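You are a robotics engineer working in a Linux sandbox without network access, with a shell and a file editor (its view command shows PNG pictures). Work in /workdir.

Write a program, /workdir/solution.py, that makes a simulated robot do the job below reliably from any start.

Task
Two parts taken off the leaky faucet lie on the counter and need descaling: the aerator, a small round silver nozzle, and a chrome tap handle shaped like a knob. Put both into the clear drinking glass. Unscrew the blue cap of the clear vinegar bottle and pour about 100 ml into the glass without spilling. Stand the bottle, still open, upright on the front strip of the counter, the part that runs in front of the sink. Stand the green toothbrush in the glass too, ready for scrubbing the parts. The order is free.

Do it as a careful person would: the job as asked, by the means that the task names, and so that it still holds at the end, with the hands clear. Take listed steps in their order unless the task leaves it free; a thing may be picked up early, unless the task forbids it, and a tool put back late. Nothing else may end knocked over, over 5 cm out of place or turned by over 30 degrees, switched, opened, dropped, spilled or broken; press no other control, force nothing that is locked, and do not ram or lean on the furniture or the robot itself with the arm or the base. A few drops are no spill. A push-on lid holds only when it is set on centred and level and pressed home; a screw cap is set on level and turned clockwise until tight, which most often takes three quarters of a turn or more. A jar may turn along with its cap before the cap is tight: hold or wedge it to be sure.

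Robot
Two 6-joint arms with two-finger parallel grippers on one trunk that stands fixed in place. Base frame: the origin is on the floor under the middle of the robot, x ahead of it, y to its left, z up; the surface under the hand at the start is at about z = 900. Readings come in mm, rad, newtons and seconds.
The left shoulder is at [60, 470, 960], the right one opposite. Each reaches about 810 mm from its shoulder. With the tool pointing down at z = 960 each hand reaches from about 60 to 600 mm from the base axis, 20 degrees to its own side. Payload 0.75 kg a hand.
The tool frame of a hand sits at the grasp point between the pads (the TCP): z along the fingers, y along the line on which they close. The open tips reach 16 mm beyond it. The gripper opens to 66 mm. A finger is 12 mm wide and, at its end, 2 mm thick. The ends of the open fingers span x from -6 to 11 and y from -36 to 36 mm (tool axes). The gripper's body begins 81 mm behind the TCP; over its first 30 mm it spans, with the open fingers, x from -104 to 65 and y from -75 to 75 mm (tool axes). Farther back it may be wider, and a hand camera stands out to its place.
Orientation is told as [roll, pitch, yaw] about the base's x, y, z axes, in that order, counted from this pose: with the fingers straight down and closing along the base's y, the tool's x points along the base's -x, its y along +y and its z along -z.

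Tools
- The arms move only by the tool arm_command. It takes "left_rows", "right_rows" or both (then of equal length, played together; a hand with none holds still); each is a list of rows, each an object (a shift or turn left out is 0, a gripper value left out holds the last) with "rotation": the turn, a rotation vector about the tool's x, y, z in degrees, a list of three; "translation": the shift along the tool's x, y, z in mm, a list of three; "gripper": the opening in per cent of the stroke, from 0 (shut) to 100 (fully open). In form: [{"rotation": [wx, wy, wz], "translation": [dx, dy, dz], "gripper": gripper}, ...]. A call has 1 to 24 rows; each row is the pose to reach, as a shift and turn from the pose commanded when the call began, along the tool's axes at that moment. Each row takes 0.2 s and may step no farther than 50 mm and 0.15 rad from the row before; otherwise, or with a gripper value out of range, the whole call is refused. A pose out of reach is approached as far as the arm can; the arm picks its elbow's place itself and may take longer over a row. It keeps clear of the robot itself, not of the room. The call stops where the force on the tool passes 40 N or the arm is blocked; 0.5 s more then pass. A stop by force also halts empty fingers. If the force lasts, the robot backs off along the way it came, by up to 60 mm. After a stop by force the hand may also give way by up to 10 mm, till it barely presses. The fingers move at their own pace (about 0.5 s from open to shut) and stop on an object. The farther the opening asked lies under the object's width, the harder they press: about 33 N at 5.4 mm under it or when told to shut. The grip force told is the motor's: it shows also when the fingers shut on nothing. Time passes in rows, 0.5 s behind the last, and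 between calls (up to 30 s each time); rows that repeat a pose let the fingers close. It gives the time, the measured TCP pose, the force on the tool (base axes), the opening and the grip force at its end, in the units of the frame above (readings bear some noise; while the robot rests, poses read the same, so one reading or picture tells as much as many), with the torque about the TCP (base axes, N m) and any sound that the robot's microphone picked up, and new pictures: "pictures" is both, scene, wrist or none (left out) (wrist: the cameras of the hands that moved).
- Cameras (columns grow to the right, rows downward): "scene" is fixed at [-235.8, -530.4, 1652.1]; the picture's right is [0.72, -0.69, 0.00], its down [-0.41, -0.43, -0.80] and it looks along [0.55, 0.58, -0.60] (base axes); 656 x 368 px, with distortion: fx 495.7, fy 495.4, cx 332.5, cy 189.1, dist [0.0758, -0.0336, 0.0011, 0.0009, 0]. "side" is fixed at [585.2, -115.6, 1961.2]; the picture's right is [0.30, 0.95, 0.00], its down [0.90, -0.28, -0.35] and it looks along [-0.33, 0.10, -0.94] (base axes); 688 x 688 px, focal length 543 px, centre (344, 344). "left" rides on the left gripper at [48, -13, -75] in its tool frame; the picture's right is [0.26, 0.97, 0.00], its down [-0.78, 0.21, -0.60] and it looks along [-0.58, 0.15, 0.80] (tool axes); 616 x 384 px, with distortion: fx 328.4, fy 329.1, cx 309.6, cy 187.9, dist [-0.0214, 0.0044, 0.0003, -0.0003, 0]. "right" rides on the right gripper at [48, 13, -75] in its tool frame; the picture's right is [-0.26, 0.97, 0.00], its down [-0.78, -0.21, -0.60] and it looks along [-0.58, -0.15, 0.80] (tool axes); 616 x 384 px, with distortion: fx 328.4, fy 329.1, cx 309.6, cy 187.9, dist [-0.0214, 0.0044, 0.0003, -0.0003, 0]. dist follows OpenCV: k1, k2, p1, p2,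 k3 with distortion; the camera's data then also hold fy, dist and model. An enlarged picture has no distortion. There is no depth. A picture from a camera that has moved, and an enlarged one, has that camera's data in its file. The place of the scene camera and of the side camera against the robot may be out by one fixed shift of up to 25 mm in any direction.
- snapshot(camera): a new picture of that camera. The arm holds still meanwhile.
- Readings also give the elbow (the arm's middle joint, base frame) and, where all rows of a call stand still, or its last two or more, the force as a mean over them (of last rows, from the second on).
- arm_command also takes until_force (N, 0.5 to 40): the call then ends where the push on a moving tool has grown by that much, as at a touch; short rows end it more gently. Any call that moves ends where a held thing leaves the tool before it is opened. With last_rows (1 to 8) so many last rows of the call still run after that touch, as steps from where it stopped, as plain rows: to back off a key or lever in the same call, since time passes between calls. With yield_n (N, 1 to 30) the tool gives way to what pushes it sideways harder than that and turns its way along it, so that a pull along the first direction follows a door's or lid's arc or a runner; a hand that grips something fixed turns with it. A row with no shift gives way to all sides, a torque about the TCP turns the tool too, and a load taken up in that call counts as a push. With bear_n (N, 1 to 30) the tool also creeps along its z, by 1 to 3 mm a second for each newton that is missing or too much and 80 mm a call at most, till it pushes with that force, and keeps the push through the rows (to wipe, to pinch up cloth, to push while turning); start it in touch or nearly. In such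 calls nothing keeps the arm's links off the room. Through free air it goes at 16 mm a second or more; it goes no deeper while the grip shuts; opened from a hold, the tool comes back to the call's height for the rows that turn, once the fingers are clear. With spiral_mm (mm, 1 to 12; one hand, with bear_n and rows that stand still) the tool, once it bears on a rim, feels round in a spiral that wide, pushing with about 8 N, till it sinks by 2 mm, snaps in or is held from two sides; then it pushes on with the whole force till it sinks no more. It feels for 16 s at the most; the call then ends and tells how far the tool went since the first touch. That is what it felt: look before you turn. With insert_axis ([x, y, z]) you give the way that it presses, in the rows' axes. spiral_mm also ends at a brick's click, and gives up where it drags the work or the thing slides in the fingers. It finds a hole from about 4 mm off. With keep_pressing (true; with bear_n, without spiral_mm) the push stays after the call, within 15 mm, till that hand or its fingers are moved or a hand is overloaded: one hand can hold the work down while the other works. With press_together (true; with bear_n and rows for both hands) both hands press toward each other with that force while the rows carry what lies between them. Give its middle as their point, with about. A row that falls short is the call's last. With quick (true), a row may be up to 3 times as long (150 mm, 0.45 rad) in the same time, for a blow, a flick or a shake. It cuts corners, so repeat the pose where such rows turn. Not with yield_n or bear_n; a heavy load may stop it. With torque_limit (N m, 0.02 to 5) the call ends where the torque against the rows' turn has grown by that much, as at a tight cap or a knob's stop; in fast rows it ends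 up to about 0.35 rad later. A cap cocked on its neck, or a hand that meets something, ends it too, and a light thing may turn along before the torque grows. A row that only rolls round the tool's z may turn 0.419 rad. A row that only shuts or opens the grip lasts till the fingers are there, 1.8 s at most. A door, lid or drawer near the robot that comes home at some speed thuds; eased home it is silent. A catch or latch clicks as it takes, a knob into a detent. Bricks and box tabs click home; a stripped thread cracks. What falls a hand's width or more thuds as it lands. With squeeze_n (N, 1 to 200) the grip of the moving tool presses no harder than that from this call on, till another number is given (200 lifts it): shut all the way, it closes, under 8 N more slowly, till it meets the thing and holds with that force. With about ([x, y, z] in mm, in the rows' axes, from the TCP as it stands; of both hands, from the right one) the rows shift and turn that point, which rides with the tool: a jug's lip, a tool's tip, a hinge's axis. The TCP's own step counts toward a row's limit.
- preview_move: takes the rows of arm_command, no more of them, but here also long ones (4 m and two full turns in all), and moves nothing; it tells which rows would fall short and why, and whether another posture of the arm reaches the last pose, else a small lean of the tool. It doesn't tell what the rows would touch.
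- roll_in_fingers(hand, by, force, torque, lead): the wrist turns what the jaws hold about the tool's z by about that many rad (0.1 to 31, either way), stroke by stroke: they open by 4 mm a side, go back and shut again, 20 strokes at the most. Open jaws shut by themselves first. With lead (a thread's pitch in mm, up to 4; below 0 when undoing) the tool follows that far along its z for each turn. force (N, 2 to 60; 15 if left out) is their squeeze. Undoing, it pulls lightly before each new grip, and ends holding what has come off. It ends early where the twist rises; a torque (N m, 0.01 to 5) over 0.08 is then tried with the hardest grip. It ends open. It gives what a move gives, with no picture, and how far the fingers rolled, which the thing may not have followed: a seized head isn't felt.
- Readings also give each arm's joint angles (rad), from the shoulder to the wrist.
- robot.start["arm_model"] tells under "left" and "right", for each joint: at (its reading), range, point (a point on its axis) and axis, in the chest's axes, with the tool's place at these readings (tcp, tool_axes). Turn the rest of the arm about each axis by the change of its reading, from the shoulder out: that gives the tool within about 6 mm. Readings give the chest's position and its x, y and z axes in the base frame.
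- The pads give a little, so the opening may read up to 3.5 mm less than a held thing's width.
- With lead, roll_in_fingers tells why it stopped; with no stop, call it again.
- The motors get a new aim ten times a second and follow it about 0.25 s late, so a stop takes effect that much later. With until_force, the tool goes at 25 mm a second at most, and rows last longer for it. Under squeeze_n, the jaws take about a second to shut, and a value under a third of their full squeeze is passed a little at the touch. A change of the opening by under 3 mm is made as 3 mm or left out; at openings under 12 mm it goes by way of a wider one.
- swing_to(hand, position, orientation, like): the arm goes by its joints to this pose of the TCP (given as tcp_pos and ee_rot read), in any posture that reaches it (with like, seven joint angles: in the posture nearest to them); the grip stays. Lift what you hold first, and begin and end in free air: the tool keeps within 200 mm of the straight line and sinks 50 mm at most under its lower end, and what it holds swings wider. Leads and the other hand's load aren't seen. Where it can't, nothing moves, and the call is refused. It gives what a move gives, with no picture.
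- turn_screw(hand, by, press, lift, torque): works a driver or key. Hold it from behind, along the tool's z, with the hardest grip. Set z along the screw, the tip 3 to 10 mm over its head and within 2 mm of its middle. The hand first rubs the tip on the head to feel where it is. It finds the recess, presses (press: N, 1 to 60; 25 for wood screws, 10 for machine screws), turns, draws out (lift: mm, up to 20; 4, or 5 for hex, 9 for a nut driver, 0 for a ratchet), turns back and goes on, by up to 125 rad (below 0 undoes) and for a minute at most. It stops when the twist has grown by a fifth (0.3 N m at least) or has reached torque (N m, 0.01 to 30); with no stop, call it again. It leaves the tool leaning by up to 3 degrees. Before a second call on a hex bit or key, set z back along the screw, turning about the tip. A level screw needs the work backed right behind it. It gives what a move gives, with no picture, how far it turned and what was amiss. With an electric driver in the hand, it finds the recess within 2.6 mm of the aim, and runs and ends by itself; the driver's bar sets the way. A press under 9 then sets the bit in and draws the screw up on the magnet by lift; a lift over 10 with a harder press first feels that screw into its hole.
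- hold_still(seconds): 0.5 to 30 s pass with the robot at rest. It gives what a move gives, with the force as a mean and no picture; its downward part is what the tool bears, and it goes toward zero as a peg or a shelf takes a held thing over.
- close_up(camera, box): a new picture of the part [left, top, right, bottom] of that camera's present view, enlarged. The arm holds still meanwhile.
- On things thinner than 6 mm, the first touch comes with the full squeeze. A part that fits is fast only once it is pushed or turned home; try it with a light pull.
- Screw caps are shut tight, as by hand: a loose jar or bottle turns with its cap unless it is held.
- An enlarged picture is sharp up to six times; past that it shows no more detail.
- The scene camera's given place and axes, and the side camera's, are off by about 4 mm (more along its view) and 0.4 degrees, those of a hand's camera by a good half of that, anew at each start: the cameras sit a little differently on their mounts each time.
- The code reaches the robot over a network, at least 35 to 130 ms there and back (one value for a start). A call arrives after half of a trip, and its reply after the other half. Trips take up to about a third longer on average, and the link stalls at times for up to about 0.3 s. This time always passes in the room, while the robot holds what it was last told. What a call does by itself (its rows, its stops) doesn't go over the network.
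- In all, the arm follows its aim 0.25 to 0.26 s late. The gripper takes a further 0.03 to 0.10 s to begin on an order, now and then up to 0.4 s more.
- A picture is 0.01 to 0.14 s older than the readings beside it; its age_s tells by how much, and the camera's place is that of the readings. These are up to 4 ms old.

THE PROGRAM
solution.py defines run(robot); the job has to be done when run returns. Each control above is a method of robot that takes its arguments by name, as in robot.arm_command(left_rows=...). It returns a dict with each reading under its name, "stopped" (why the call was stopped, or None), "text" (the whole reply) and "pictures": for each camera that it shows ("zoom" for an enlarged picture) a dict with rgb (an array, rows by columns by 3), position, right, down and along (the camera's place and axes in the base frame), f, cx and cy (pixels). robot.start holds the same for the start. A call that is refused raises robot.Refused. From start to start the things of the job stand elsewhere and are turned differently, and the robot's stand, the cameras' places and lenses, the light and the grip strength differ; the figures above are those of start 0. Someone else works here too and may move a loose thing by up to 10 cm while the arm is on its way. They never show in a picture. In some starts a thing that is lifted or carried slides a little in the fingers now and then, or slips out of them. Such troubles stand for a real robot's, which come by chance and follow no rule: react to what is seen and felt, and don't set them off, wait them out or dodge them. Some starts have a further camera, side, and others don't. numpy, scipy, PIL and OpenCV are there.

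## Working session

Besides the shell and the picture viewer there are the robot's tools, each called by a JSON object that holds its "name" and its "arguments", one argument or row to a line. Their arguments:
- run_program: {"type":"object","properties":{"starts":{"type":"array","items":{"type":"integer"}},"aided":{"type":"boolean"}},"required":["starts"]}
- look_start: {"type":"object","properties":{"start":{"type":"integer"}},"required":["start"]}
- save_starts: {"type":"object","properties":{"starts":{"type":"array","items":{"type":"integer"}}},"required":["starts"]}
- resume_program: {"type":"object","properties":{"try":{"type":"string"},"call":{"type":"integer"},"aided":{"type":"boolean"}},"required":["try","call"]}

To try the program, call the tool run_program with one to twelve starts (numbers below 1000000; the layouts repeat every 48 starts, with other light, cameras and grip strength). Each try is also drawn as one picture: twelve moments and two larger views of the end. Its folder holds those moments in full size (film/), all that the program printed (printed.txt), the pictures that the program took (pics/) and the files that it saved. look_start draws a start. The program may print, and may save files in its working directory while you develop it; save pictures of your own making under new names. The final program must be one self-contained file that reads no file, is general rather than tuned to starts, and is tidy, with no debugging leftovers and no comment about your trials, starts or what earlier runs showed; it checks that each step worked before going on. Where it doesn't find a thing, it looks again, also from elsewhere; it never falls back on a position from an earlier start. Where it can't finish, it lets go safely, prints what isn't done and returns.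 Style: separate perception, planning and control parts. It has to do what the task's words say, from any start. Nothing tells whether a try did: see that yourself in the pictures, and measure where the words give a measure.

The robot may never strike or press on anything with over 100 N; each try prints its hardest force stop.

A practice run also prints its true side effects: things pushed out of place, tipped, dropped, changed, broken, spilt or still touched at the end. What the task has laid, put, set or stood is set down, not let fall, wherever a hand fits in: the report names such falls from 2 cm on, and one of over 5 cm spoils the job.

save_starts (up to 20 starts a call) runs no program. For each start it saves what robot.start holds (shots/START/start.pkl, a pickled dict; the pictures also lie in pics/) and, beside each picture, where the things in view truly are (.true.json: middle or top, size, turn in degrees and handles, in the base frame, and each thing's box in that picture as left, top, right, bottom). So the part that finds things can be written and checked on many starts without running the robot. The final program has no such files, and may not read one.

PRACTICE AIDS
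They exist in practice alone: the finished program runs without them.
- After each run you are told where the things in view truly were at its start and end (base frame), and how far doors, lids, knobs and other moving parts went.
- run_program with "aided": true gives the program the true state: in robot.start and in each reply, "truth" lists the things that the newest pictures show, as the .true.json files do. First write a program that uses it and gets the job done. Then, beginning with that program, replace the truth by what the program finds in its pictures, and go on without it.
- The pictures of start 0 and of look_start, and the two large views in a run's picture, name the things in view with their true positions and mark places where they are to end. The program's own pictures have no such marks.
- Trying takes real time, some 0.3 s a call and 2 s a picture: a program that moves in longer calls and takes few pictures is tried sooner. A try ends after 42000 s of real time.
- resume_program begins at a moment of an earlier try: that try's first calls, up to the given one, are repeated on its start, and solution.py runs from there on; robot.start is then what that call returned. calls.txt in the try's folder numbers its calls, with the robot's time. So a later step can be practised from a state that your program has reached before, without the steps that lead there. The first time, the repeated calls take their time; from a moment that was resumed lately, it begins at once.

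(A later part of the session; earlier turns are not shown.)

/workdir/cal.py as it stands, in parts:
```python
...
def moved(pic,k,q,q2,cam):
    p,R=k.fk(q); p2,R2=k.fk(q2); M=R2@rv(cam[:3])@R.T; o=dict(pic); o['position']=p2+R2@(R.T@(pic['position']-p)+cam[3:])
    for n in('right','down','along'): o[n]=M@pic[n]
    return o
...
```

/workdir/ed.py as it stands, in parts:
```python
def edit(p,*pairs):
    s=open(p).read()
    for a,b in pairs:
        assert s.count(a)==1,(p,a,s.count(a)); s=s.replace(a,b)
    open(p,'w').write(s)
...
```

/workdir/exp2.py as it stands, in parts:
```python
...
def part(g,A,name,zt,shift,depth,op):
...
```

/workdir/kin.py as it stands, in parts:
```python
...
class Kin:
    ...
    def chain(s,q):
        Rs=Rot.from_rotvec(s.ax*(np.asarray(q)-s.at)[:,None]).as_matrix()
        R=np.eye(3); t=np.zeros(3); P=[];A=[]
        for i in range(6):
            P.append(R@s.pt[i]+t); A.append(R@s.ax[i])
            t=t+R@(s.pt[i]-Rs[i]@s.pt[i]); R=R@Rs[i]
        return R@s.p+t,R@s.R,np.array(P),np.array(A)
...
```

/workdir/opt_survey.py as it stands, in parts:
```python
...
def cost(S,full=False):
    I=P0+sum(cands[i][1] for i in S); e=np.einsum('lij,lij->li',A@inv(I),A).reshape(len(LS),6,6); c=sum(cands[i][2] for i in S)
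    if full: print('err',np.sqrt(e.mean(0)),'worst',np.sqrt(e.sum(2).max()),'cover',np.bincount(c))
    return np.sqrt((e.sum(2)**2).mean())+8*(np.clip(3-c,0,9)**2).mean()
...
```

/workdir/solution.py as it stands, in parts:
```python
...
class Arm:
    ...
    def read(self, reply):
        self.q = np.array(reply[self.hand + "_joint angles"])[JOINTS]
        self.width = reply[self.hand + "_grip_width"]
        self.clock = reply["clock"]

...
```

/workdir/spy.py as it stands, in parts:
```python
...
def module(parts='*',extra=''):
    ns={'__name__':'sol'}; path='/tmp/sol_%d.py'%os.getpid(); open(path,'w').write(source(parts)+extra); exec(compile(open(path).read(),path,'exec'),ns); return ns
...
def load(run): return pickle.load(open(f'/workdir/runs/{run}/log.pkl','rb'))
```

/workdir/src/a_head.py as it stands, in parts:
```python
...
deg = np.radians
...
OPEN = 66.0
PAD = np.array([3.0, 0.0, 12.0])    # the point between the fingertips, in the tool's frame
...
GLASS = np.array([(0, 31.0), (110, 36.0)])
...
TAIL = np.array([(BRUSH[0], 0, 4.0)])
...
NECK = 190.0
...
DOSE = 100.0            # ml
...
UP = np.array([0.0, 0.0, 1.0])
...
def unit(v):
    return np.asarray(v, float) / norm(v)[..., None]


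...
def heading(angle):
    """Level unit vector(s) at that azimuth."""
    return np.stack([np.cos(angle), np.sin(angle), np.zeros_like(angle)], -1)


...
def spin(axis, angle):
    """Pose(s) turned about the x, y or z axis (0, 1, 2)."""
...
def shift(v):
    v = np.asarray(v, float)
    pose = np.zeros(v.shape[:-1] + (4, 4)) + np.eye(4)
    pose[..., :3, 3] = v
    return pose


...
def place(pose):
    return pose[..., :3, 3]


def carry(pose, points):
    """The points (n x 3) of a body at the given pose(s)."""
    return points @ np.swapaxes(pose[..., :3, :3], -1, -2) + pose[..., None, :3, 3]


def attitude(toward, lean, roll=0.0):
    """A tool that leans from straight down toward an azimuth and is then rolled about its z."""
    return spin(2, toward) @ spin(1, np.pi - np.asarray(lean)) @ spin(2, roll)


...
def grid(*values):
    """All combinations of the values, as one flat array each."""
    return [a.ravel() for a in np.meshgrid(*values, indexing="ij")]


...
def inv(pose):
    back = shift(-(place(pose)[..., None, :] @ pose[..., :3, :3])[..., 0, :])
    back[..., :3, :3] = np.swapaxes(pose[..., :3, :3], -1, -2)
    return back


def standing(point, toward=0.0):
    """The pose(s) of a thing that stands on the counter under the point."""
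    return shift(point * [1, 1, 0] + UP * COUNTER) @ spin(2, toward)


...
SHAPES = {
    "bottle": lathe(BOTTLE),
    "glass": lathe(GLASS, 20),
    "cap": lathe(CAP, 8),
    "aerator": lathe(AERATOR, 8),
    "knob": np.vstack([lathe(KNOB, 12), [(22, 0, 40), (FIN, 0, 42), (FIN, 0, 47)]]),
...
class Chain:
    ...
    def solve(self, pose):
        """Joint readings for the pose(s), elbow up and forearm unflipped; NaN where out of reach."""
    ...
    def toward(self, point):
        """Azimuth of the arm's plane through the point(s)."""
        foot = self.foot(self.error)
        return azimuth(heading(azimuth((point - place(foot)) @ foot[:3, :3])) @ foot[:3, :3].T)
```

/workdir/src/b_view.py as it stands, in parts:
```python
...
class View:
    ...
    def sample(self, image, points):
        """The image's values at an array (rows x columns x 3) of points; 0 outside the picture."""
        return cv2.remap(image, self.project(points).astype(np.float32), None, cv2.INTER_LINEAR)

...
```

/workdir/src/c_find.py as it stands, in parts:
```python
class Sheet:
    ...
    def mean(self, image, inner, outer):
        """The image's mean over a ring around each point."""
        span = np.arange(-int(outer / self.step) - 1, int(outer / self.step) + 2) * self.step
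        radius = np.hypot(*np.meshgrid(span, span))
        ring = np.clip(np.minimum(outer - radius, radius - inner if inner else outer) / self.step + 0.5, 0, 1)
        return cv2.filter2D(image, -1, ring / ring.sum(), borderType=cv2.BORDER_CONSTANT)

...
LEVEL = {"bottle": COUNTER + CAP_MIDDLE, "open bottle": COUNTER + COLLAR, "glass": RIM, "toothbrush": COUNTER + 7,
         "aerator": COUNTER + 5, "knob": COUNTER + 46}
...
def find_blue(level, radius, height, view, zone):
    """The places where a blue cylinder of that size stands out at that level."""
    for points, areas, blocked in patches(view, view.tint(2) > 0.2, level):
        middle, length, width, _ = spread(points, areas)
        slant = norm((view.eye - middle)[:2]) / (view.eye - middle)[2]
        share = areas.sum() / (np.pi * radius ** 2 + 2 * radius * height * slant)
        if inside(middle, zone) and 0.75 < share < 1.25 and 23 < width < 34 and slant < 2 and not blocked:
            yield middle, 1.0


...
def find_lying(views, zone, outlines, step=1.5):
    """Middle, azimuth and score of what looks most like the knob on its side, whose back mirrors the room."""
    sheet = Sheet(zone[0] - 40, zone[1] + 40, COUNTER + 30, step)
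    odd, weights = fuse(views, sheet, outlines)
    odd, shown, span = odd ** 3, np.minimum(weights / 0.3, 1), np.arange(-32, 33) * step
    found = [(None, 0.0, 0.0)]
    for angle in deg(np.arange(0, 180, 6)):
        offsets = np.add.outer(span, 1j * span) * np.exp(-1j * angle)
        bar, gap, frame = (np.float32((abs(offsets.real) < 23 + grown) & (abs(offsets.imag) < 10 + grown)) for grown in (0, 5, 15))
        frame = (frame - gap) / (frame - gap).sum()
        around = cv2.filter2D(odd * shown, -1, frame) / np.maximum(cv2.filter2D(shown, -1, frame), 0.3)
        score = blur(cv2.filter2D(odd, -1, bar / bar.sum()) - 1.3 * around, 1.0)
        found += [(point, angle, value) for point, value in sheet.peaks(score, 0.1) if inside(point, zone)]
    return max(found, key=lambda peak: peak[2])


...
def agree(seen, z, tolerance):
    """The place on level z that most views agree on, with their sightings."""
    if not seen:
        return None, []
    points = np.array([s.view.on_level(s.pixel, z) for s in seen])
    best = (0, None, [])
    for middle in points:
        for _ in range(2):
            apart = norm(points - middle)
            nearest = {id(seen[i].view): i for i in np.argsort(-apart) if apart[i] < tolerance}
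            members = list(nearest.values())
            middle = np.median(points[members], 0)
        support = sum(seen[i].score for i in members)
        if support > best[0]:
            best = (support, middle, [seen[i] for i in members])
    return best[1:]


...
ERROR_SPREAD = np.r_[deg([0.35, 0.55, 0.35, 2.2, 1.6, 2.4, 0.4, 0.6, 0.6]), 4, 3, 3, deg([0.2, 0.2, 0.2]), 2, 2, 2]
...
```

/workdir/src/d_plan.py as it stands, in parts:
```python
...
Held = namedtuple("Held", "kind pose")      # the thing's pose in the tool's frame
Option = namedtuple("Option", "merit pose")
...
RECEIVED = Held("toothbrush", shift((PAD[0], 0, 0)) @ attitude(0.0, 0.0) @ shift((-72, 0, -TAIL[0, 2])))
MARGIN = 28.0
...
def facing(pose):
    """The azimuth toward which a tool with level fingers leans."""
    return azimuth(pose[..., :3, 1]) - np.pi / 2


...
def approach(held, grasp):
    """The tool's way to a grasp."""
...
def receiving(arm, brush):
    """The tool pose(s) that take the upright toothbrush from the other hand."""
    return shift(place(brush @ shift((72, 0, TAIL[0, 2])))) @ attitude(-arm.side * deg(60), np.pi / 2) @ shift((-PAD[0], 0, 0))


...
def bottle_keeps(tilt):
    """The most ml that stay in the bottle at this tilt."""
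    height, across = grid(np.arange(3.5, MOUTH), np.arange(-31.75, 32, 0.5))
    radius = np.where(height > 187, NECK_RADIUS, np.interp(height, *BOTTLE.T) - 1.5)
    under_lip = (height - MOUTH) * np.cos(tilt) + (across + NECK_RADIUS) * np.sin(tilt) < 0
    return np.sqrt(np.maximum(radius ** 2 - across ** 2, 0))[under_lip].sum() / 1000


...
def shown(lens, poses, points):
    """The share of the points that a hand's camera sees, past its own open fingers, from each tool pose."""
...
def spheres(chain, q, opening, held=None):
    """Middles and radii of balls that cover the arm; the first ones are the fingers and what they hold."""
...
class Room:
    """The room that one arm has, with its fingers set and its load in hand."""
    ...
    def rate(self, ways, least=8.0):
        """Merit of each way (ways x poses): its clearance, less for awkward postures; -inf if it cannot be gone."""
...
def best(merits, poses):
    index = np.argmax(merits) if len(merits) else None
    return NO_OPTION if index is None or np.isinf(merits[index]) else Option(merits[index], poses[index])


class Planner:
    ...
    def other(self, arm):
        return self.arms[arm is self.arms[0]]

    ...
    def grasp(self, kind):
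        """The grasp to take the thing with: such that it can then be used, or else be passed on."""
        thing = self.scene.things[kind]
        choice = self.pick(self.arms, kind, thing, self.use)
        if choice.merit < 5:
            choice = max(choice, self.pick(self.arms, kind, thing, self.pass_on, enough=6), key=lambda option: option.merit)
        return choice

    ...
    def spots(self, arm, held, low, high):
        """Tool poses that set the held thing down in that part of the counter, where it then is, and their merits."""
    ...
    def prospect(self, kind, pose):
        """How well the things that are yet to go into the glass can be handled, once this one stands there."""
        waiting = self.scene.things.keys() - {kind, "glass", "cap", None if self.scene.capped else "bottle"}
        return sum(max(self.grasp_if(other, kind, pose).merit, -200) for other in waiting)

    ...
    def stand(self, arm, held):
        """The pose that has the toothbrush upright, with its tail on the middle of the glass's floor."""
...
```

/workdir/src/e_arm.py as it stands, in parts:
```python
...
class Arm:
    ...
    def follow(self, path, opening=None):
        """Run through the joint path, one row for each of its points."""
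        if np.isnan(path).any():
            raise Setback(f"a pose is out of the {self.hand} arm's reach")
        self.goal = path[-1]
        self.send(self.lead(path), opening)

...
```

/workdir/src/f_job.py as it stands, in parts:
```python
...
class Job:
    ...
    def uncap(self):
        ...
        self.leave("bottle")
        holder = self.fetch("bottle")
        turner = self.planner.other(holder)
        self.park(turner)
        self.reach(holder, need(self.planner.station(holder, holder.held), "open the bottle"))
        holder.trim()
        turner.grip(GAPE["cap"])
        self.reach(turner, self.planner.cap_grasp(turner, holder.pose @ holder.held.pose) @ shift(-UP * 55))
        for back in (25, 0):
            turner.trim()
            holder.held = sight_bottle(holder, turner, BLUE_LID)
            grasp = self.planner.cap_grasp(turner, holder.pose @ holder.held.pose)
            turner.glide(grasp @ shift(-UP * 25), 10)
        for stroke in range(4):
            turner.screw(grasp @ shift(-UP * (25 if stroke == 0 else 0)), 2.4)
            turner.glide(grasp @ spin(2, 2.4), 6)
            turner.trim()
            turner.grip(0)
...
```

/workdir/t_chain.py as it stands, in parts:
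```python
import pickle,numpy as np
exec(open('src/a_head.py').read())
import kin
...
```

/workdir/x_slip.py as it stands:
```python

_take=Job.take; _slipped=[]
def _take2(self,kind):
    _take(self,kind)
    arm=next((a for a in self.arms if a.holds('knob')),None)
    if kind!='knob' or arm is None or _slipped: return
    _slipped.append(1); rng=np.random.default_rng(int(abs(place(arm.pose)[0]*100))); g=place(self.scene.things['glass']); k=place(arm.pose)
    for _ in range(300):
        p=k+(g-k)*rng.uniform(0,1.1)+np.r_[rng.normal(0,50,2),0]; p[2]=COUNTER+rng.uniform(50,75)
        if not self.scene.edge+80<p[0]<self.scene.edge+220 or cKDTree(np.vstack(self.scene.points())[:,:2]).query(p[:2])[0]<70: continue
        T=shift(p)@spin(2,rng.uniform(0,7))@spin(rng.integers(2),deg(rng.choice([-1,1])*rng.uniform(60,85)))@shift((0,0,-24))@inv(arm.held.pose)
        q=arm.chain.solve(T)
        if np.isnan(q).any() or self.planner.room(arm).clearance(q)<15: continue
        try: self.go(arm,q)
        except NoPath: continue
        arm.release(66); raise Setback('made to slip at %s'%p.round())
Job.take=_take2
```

View /workdir/runs/038_start115/film.png

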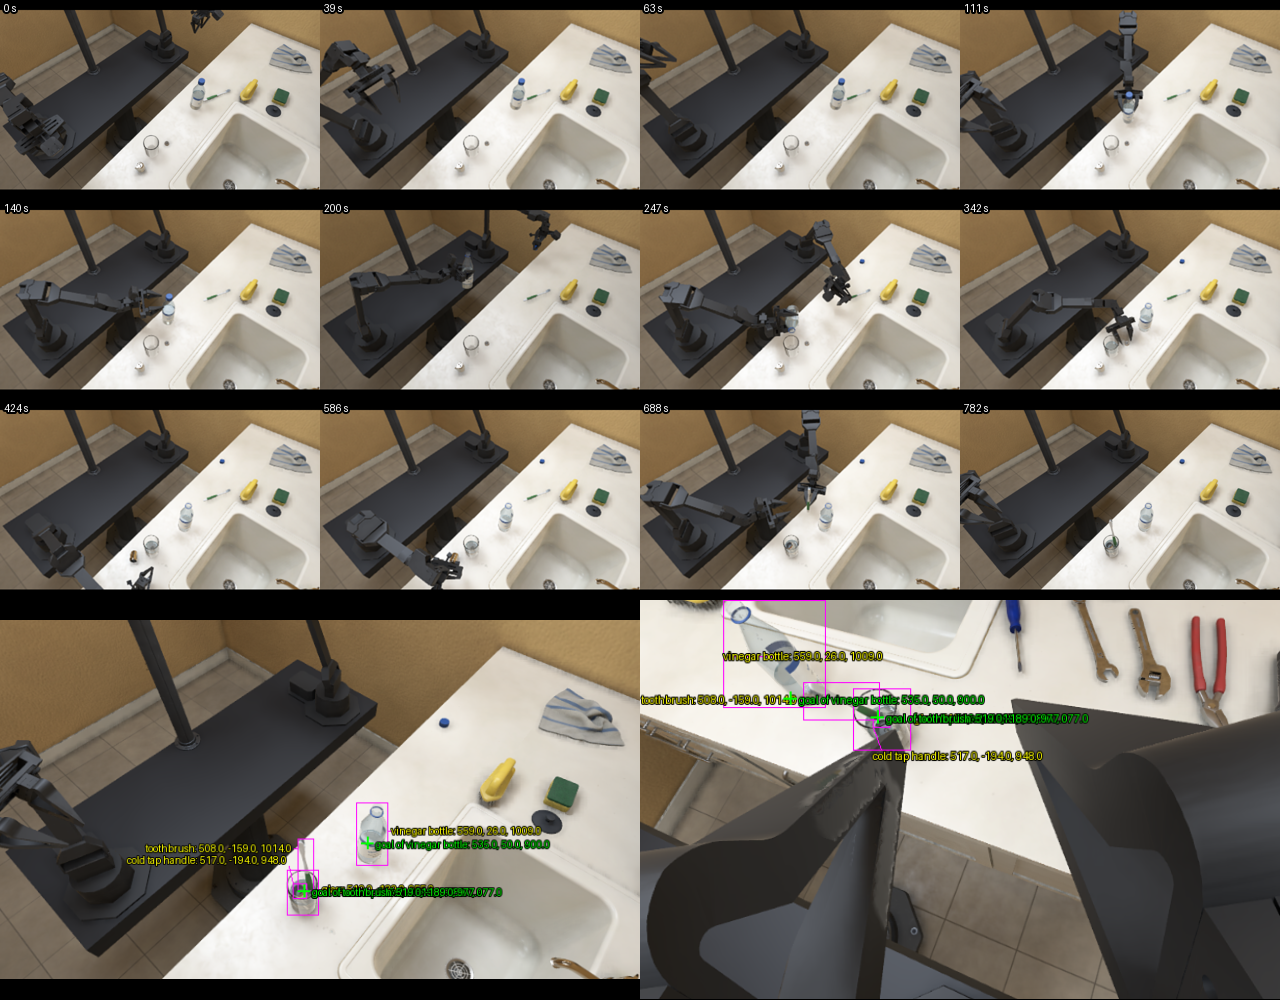

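```bash
cd /workdir && export OMP_NUM_THREADS=1 OPENBLAS_NUM_THREADS=1 && cat build.py && python build.py && python - <<'E'
import ast,re,collections
S=open('solution.py').read(); T=ast.parse(S)
uses=collections.Counter([n.id for n in ast.walk(T) if isinstance(n,ast.Name) and isinstance(n.ctx,ast.Load)]+[n.attr for n in ast.walk(T) if isinstance(n,ast.Attribute) and isinstance(n.ctx,ast.Load)])
defs=set()
for n in ast.walk(T):
    if isinstance(n,(ast.FunctionDef,ast.ClassDef)): defs.add(n.name)
    if isinstance(n,ast.alias): defs.add(n.asname or n.name)
    if isinstance(n,ast.Name) and isinstance(n.ctx,ast.Store): defs.add(n.id)
    if isinstance(n,ast.Attribute) and isinstance(n.ctx,ast.Store): defs.add(n.attr)
print('unused',[d for d in defs if not uses[d]])
for f in ast.walk(T):
    if isinstance(f,ast.FunctionDef):
        loads={n.id for n in ast.walk(f) if isinstance(n,ast.Name) and isinstance(n.ctx,ast.Load)}
        st={n.id for n in ast.walk(f) if isinstance(n,ast.Name) and isinstance(n.ctx,ast.Store)}|{a.arg for a in f.args.args}
        if st-loads-{'_','self'}: print(f.name,st-loads-{'_'})
L=S.split('\n'); print(len(L),[sum(len(l)>w for l in L) for w in (120,125,130,135,140)])
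for i,l in enumerate(L):
    if len(l)>132: print(i+1,l)
E
```

```text
from spy import source
open('/workdir/solution.py','w').write(source())
unused ['__init__', '_']
find_blue {'length'}
uncap {'back'}
2050 [65, 34, 12, 5, 1]
640     weights = sum(share * part / part.sum() for share, part in ((1, within & middle), (-0.5, within & ~middle), (-0.5, ~within & middle)))
1068         return Room(self.scene, arm, arm.width, arm.held, but, spheres(other.chain, np.array([other.goal, *sweep]), other.width, other.held))
1125             way, cost, spot = toward + skew, 30 * abs(skew) + 60 * abs(bank), heading(toward) * 9 + UP * (13 + 8 * abs(bank))[:, None]
1180         things = standing(points, arm.chain.toward(points) + skew - facing(inv(held.pose))) @ shift(-SHAPES[held.kind].mean(0) * [1, 1, 0])
1211         merits += Room(self.scene, taker, OPEN, but=[held.kind]).rate(approach(RECEIVED, receiving(taker, poses @ held.pose)), least=15)
1291         poses = shift(np.c_[ahead, 0 * ahead, GLASS[-1, 0] - depth]) @ attitude(0.0, lean) @ shift(-(shape.max(0) + shape.min(0)) / 2)
1461         self.follow(self.chain.solve(shift(place(start - pose) * (1 - shares[:, None])) @ pose @ spin(2, first + shares * (roll - first))))
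```

```bash
cd /workdir && awk 'length>125 {print FILENAME":"FNR": "$0}' src/*.py | cut -c5-
```

```text
a_head.py:151:     height, angle = grid(np.union1d(profile[:, 0], np.arange(*profile[[0, -1], 0], 12)), np.arange(count) * 2 * np.pi / count)
c_find.py:104: FINDERS = {"bottle": partial(find_blue, LEVEL["bottle"], 16, 20.5), "open bottle": partial(find_blue, LEVEL["open bottle"], 15, 4),
c_find.py:138:         bar, gap, frame = (np.float32((abs(offsets.real) < 23 + grown) & (abs(offsets.imag) < 10 + grown)) for grown in (0, 5, 15))
c_find.py:253:         fit = least_squares(misses, offset, bounds=([-25, -8, -8], [25, 8, 8]), loss="cauchy", f_scale=reach / 4, max_nfev=12)
c_find.py:264:     weights = sum(share * part / part.sum() for share, part in ((1, within & middle), (-0.5, within & ~middle), (-0.5, ~within & middle)))
c_find.py:269:     scores = np.concatenate([view.sample(green, carry(tool @ batch, points)) @ weights for batch in np.array_split(helds, 16)])
c_find.py:378:     x = np.r_[np.ravel([np.r_[camera.chain.error, camera.skew] / ERROR_SPREAD for camera in cameras]), np.zeros(2 * len(marks))]
d_plan.py:54:         steep = grasp @ shift(PAD) @ spin(1, np.maximum(np.arccos(np.minimum(-grasp[..., 2, 2], 1)) - deg(35), 0)) @ shift(-PAD)
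d_plan.py:85:     return shift(place(brush @ shift((72, 0, TAIL[0, 2])))) @ attitude(-arm.side * deg(60), np.pi / 2) @ shift((-PAD[0], 0, 0))
d_plan.py:140:     links = [place(a)[..., None, :] * share + place(b)[..., None, :] * (1 - share) for a, b in ((elbow, shoulder), (elbow, wrist))]
d_plan.py:156:                 gaps = np.minimum(gaps, (cdist(middles.reshape(-1, 3), balls) - self.other[1]).min(1).reshape(gaps.shape) - radii)
d_plan.py:205:         return Room(self.scene, arm, arm.width, arm.held, but, spheres(other.chain, np.array([other.goal, *sweep]), other.width, other.held))
d_plan.py:252:             cost, spot, pad = 10 * abs(skew) + 12 * (height > NECK), UP * height[:, None], np.outer(height < NECK, [0, 0, -14])
d_plan.py:254:             skew, lean, bank, along = grid(deg([-12, 0, 12]), deg(np.arange(-40, 41, 10)), deg([-12, 0, 12]), [0.0, 64, 72, 84])
d_plan.py:262:             way, cost, spot = toward + skew, 30 * abs(skew) + 60 * abs(bank), heading(toward) * 9 + UP * (13 + 8 * abs(bank))[:, None]
d_plan.py:278:                 cost[i] += MARGIN - Room(self.scene, arm, OPEN, Held(kind, held), [kind]).rate(ways[i, None, -3:], least=0)[0]
d_plan.py:317:         things = standing(points, arm.chain.toward(points) + skew - facing(inv(held.pose))) @ shift(-SHAPES[held.kind].mean(0) * [1, 1, 0])
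d_plan.py:348:         merits += Room(self.scene, taker, OPEN, but=[held.kind]).rate(approach(RECEIVED, receiving(taker, poses @ held.pose)), least=15)
d_plan.py:349:         merits += self.stand(taker, RECEIVED).merit - 3 * MARGIN - np.maximum(self.scene.edge + 70 - x, 0) / 8 - (z - 1040) / 30
d_plan.py:373:         poses, things, merits = self.spots(arm, held, (scene.edge + 60, scene.sink - 570), (scene.edge + 215, scene.sink + 570))
d_plan.py:377:                 lanes += [point + np.arange(0, 340, 20)[:, None] * unit(way) for way in (ways if kind == "glass" else ways[:1])]
d_plan.py:384:             options.append(Option(merits[index] + min(self.prospect(held.kind, things[index]) - unhindered, 0), poses[index]))
d_plan.py:394:         poses = shift(points) @ spin(2, lean) @ spin(1, deg(-15)) @ spin(2, -lean) @ attitude(arm.chain.toward(points), np.pi / 2)
d_plan.py:428:         poses = shift(np.c_[ahead, 0 * ahead, GLASS[-1, 0] - depth]) @ attitude(0.0, lean) @ shift(-(shape.max(0) + shape.min(0)) / 2)
d_plan.py:453:         """Joints that give the arm's camera a clear, slanting view of the glass at that height, all through the other's sweep."""
d_plan.py:464:         merits += 80 * shown(arm.camera.lens, poses, column) - 25 * abs(tipped) - 8 * factor - abs(roll) - 4 * off - 6 * abs(turned)
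e_arm.py:43:         torque = self.chain.signs * sum((np.cross(centre - pivots, -9.81e-3 * UP) * axes).sum(1) * mass for centre, mass in masses)
e_arm.py:130:         self.follow(self.chain.solve(shift(place(start - pose) * (1 - shares[:, None])) @ pose @ spin(2, first + shares * (roll - first))))
f_job.py:8: SURVEY = deg([(45, -20, 70, -40, 90, -120), (85, 10, 60, -60, 80, -150), (55, -10, 50, -10, 50, -160), (55, -5, 40, 30, 75, 120),
f_job.py:90:                 if poured > DOSE - min(13, lacking / 2) or bottle_keeps(onset) - bottle_keeps(self.tilt) > 1.5 * lacking + 10:
f_job.py:189:         """Go along the way but for its last pose, correcting it by looks at the thing; gives the way, or None if it moved."""
f_job.py:269:         """Correct how the toothbrush sits in the holder's hand, by the other hand's camera; gives how far its tail was off."""
f_job.py:300:         """Take the arm to the start of its way and the other hand's camera to the glass; tells whether the glass is there."""
f_job.py:419:         """Lower the toothbrush toward the pose till it meets something; gives how far its tail is then over the glass's floor."""
```

```bash
cd /workdir && export OMP_NUM_THREADS=1 OPENBLAS_NUM_THREADS=1 && cp -r src src_old5 && python - <<'E'
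from ed import *
edit('src/a_head.py',
('''    height, angle = grid(np.union1d(profile[:, 0], np.arange(*profile[[0, -1], 0], 12)), np.arange(count) * 2 * np.pi / count)
''','''    levels = np.union1d(profile[:, 0], np.arange(*profile[[0, -1], 0], 12))
    height, angle = grid(levels, np.arange(count) * 2 * np.pi / count)
'''))
edit('src/c_find.py',
('''        middle, length, width, _ = spread''','''        middle, _, width, _ = spread'''),
('''16, 20.5), "open bottle": partial(find_blue, LEVEL["open bottle"], 15, 4),
''','''16, 20.5),
           "open bottle": partial(find_blue, LEVEL["open bottle"], 15, 4),
'''),
('''        bar, gap, frame = (np.float32((abs(offsets.real) < 23 + grown) & (abs(offsets.imag) < 10 + grown)) for grown in (0, 5, 15))
        frame = (frame - gap) / (frame - gap).sum()
''','''        beyond = np.maximum(abs(offsets.real) - 23, abs(offsets.imag) - 10)
        bar, frame = (mask / mask.sum() for mask in (beyond < 0, (beyond >= 5) & (beyond < 15)))
'''),
('''cv2.filter2D(odd, -1, bar / bar.sum())''','''cv2.filter2D(odd, -1, bar)'''),
('''[25, 8, 8]), loss="cauchy", f_scale''','''[25, 8, 8]),
                            loss="cauchy", f_scale'''),
('''    weights = sum(share * part / part.sum() for share, part in ((1, within & middle), (-0.5, within & ~middle), (-0.5, ~within & middle)))
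''','''    parts = ((1, within & middle), (-0.5, within & ~middle), (-0.5, ~within & middle))
    weights = sum(share * part / part.sum() for share, part in parts)
'''),
('''    scores = np.concatenate([view.sample(green, carry(tool @ batch, points)) @ weights for batch in np.array_split(helds, 16)])
''','''    scores = np.concatenate([view.sample(green, carry(batch, points)) @ weights for batch in np.array_split(tool @ helds, 16)])
'''.replace(' @ weights for batch',' @ weights\n                             for batch')),
('''    x = np.r_[np.ravel([np.r_[camera.chain.error, camera.skew] / ERROR_SPREAD for camera in cameras]), np.zeros(2 * len(marks))]
''','''    known = [np.r_[camera.chain.error, camera.skew] / ERROR_SPREAD for camera in cameras]
    x = np.r_[np.ravel(known), np.zeros(2 * len(marks))]
'''))
edit('src/d_plan.py',
('''        steep = grasp @ shift(PAD) @ spin(1, np.maximum(np.arccos(np.minimum(-grasp[..., 2, 2], 1)) - deg(35), 0)) @ shift(-PAD)
''','''        lean = np.arccos(np.minimum(-grasp[..., 2, 2], 1))
        steep = grasp @ shift(PAD) @ spin(1, np.maximum(lean - deg(35), 0)) @ shift(-PAD)
'''),
('''    return shift(place(brush @ shift((72, 0, TAIL[0, 2])))) @ attitude(''','''    neck = place(brush @ shift((72, 0, TAIL[0, 2])))
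    return shift(neck) @ attitude('''),
('''    links = [place(a)[..., None, :] * share + place(b)[..., None, :] * (1 - share) for a, b in ((elbow, shoulder), (elbow, wrist))]
''','''    links = [place(elbow)[..., None, :] * share + place(end)[..., None, :] * (1 - share) for end in (shoulder, wrist)]
'''),
('''                gaps = np.minimum(gaps, (cdist(middles.reshape(-1, 3), balls) - self.other[1]).min(1).reshape(gaps.shape) - radii)
''','''                apart = (cdist(middles.reshape(-1, 3), balls) - self.other[1]).min(1)
                gaps = np.minimum(gaps, apart.reshape(gaps.shape) - radii)
'''),
('''        return Room(self.scene, arm, arm.width, arm.held, but, spheres(other.chain, np.array([other.goal, *sweep]), other.width, other.held))
''','''        balls = spheres(other.chain, np.array([other.goal, *sweep]), other.width, other.held)
        return Room(self.scene, arm, arm.width, arm.held, but, balls)
'''),
('''            cost, spot, pad = 10 * abs(skew) + 12 * (height > NECK), UP * height[:, None], np.outer(height < NECK, [0, 0, -14])
''','''            cost = 10 * abs(skew) + 12 * (height > NECK)
            spot, pad = UP * height[:, None], np.outer(height < NECK, [0, 0, -14])
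'''),
('''            skew, lean, bank, along = grid(deg([-12, 0, 12]), deg(np.arange(-40, 41, 10)), deg([-12, 0, 12]), [0.0, 64, 72, 84])
''','''            slight = deg([-12, 0, 12])
            skew, lean, bank, along = grid(slight, deg(np.arange(-40, 41, 10)), slight, [0.0, 64, 72, 84])
'''),
('''            way, cost, spot = toward + skew, 30 * abs(skew) + 60 * abs(bank), heading(toward) * 9 + UP * (13 + 8 * abs(bank))[:, None]
''','''            way, cost = toward + skew, 30 * abs(skew) + 60 * abs(bank)
            spot = heading(toward) * 9 + UP * (13 + 8 * abs(bank))[:, None]
'''),
('''                cost[i] += MARGIN - Room(self.scene, arm, OPEN, Held(kind, held), [kind]).rate(ways[i, None, -3:], least=0)[0]
''','''                loaded = Room(self.scene, arm, OPEN, Held(kind, held), [kind])
                cost[i] += MARGIN - loaded.rate(ways[i, None, -3:], least=0)[0]
'''),
('''        things = standing(points, arm.chain.toward(points) + skew - facing(inv(held.pose))) @ shift(-SHAPES[held.kind].mean(0) * [1, 1, 0])
''','''        centred = shift(-SHAPES[held.kind].mean(0) * [1, 1, 0])
        things = standing(points, arm.chain.toward(points) + skew - facing(inv(held.pose))) @ centred
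'''),
('''        merits += Room(self.scene, taker, OPEN, but=[held.kind]).rate(approach(RECEIVED, receiving(taker, poses @ held.pose)), least=15)
        merits += self.stand(taker, RECEIVED).merit - 3 * MARGIN - np.maximum(self.scene.edge + 70 - x, 0) / 8 - (z - 1040) / 30
        return best(merits, poses)
''','''        taking = approach(RECEIVED, receiving(taker, poses @ held.pose))
        merits += Room(self.scene, taker, OPEN, but=[held.kind]).rate(taking, least=15)
        merits += self.stand(taker, RECEIVED).merit - 3 * MARGIN
        return best(merits - np.maximum(self.scene.edge + 70 - x, 0) / 8 - (z - 1040) / 30, poses)
'''),
('''        poses, things, merits = self.spots(arm, held, (scene.edge + 60, scene.sink - 570), (scene.edge + 215, scene.sink + 570))
''','''        strip = (scene.edge + 60, scene.sink - 570), (scene.edge + 215, scene.sink + 570)
        poses, things, merits = self.spots(arm, held, *strip)
'''),
('''                lanes += [point + np.arange(0, 340, 20)[:, None] * unit(way) for way in (ways if kind == "glass" else ways[:1])]
''','''                lanes += [point + np.outer(np.arange(0, 340, 20), unit(way)) for way in ways[:2 if kind == "glass" else 1]]
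'''),
('''            options.append(Option(merits[index] + min(self.prospect(held.kind, things[index]) - unhindered, 0), poses[index]))
''','''            hindrance = max(unhindered - self.prospect(held.kind, things[index]), 0)
            options.append(Option(merits[index] - hindrance, poses[index]))
'''),
('''        poses = shift(points) @ spin(2, lean) @ spin(1, deg(-15)) @ spin(2, -lean) @ attitude(arm.chain.toward(points), np.pi / 2)
        poses = poses @ shift((0, 0, 14))
''','''        leaning = shift(points) @ spin(2, lean) @ spin(1, deg(-15)) @ spin(2, -lean)
        poses = leaning @ attitude(arm.chain.toward(points), np.pi / 2) @ shift((0, 0, 14))
'''),
('''        poses = shift(np.c_[ahead, 0 * ahead, GLASS[-1, 0] - depth]) @ attitude(0.0, lean) @ shift(-(shape.max(0) + shape.min(0)) / 2)
''','''        middle = (shape.max(0) + shape.min(0)) / 2
        poses = shift(np.c_[ahead, 0 * ahead, GLASS[-1, 0] - depth]) @ attitude(0.0, lean) @ shift(-middle)
'''),
('''"""Joints that give the arm's camera a clear, slanting view of the glass at that height, all through the other's sweep."""''',
 '''"""Joints that give the camera a clear, slanting view of the glass at that height, all through the other's sweep."""'''.replace('a clear, slanting view','a clear, slant view')),
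('''        merits += 80 * shown(arm.camera.lens, poses, column) - 25 * abs(tipped) - 8 * factor - abs(roll) - 4 * off - 6 * abs(turned)
        option = best(merits, poses)
''','''        costs = 25 * abs(tipped) + 8 * factor + abs(roll) + 4 * off + 6 * abs(turned)
        option = best(merits + 80 * shown(arm.camera.lens, poses, column) - costs, poses)
'''))
edit('src/e_arm.py',
('''        torque = self.chain.signs * sum((np.cross(centre - pivots, -9.81e-3 * UP) * axes).sum(1) * mass for centre, mass in masses)
''','''        gravity = -9.81e-3 * UP
        torque = self.chain.signs * sum((np.cross(centre - pivots, gravity) * axes).sum(1) * mass for centre, mass in masses)
'''),
('''        self.follow(self.chain.solve(shift(place(start - pose) * (1 - shares[:, None])) @ pose @ spin(2, first + shares * (roll - first))))
''','''        poses = shift(place(start - pose) * (1 - shares[:, None])) @ pose @ spin(2, first + shares * (roll - first))
        self.follow(self.chain.solve(poses))
'''))
edit('src/f_job.py',
('''(55, -10, 50, -10, 50, -160), (55, -5, 40, 30, 75, 120),
              (55, -25, 55, -5, 80, 150), (30, -20, 95, 25, 45, 130), (5, 10''','''(55, -10, 50, -10, 50, -160),
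              (55, -5, 40, 30, 75, 120), (55, -25, 55, -5, 80, 150), (30, -20, 95, 25, 45, 130),
              (5, 10'''),
('''                if poured > DOSE - min(13, lacking / 2) or bottle_keeps(onset) - bottle_keeps(self.tilt) > 1.5 * lacking + 10:
''','''                reckoned = bottle_keeps(onset) - bottle_keeps(self.tilt)
                if poured > DOSE - min(13, lacking / 2) or reckoned > 1.5 * lacking + 10:
'''),
('''"""Go along the way but for its last pose, correcting it by looks at the thing; gives the way, or None if it moved."""''','''"""Go the way but for its last pose, correcting it by looks at the thing; gives the way, or None if it moved."""'''),
('''"""Correct how the toothbrush sits in the holder's hand, by the other hand's camera; gives how far its tail was off."""''','''"""Correct how the toothbrush sits in the hand, by the other hand's camera; gives how far its tail was off."""'''),
('''"""Take the arm to the start of its way and the other hand's camera to the glass; tells whether the glass is there."""''','''"""Take the arm to the start of its way and the other camera to the glass; tells whether the glass is there."""'''),
('''"""Lower the toothbrush toward the pose till it meets something; gives how far its tail is then over the glass's floor."""''','''"""Lower the toothbrush toward the pose till it meets something; gives its tail's height over the glass's floor."""'''),
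('''        for back in (25, 0):
''','''        for _ in range(2):
'''))
E
awk 'length>126 {print FILENAME":"FNR": "length}' src/*.py
cat > t_same.py <<'E'
import sys; from spy import *
for run in sys.argv[2:]:
    L=load(run); r=Spy(None,L,10**6); ns=module(extra=open(sys.argv[1]).read() if sys.argv[1]!='-' else ''); said=[]; ns['print']=said.append
    try: ns['run'](r)
    except End: pass
    def flat(x): return [y for v in (x.values() if isinstance(x,dict) else x) for y in flat(v)] if isinstance(x,(dict,list,tuple)) else [] if isinstance(x,str) else [x]
    d=[np.abs(np.subtract(flat(a['args']),flat(b['args']))).max(initial=0) if len(flat(a['args']))==len(flat(b['args'])) else 99 for a,b in zip(L,r.log)]
    print(run,len(L),len(r.log),'max diff %.4f'%max(d),'first',next((i for i,x in enumerate(d) if x>.01),None),said[-1])
E
timeout 570 python t_same.py x_slip.py 038_start115 038_start44
```

```text
038_start115 630 630 max diff 0.0000 first None The job is done.
038_start44 469 469 max diff 0.0000 first None The job is done.
```

```bash
cd /workdir && grep -n "lacking" src/f_job.py && ls && wc -l src/*.py
```

```text
81:    def bout(self, lacking):
88:            if onset is None and poured > DOSE - lacking + 3:
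92:                if poured > DOSE - min(13, lacking / 2) or reckoned > 1.5 * lacking + 10:
__pycache__
build.py
cal.py
cal022.pkl
d_lie.py
data
dev.py
dev2.py
dev3.py
devrun.py
dump.py
dv.py
ed.py
exp1.py
exp2.py
fit0.py
forces.py
grid.py
ja.py
kin.py
layouts.pkl
leads.py
lg
lie
lm.pkl
lm.py
marks.pkl
mont.py
o0.txt
o1.txt
opt_survey.py
pics
pics.py
plot.py
pv.py
reach.py
rp.py
runs
sheet.py
shots
solution.py
spy.py
src
src_old1
src_old2
src_old3
src_old4
src_old5
st.py
start0
stub.py
summ.py
summ2.py
sv.py
t1.py
t_cal.py
t_cal2.py
t_cal3.py
t_cal4.py
t_cal5.py
t_cap.py
t_chain.py
t_d.py
t_g.py
t_gauge.py
t_l.py
t_learn.py
t_lie0.py
t_lie1.py
t_lie2.py
t_lie3.py
t_lie4.py
t_parts.py
t_plan.py
t_same.py
t_sink.py
tags.py
tracer.py
truecal.pkl
v
x1.py
x2.py
x_lie1.py
x_slip.py
   245 src/a_head.py
   132 src/b_view.py
   492 src/c_find.py
   481 src/d_plan.py
   198 src/e_arm.py
   524 src/f_job.py
  2072 total
```

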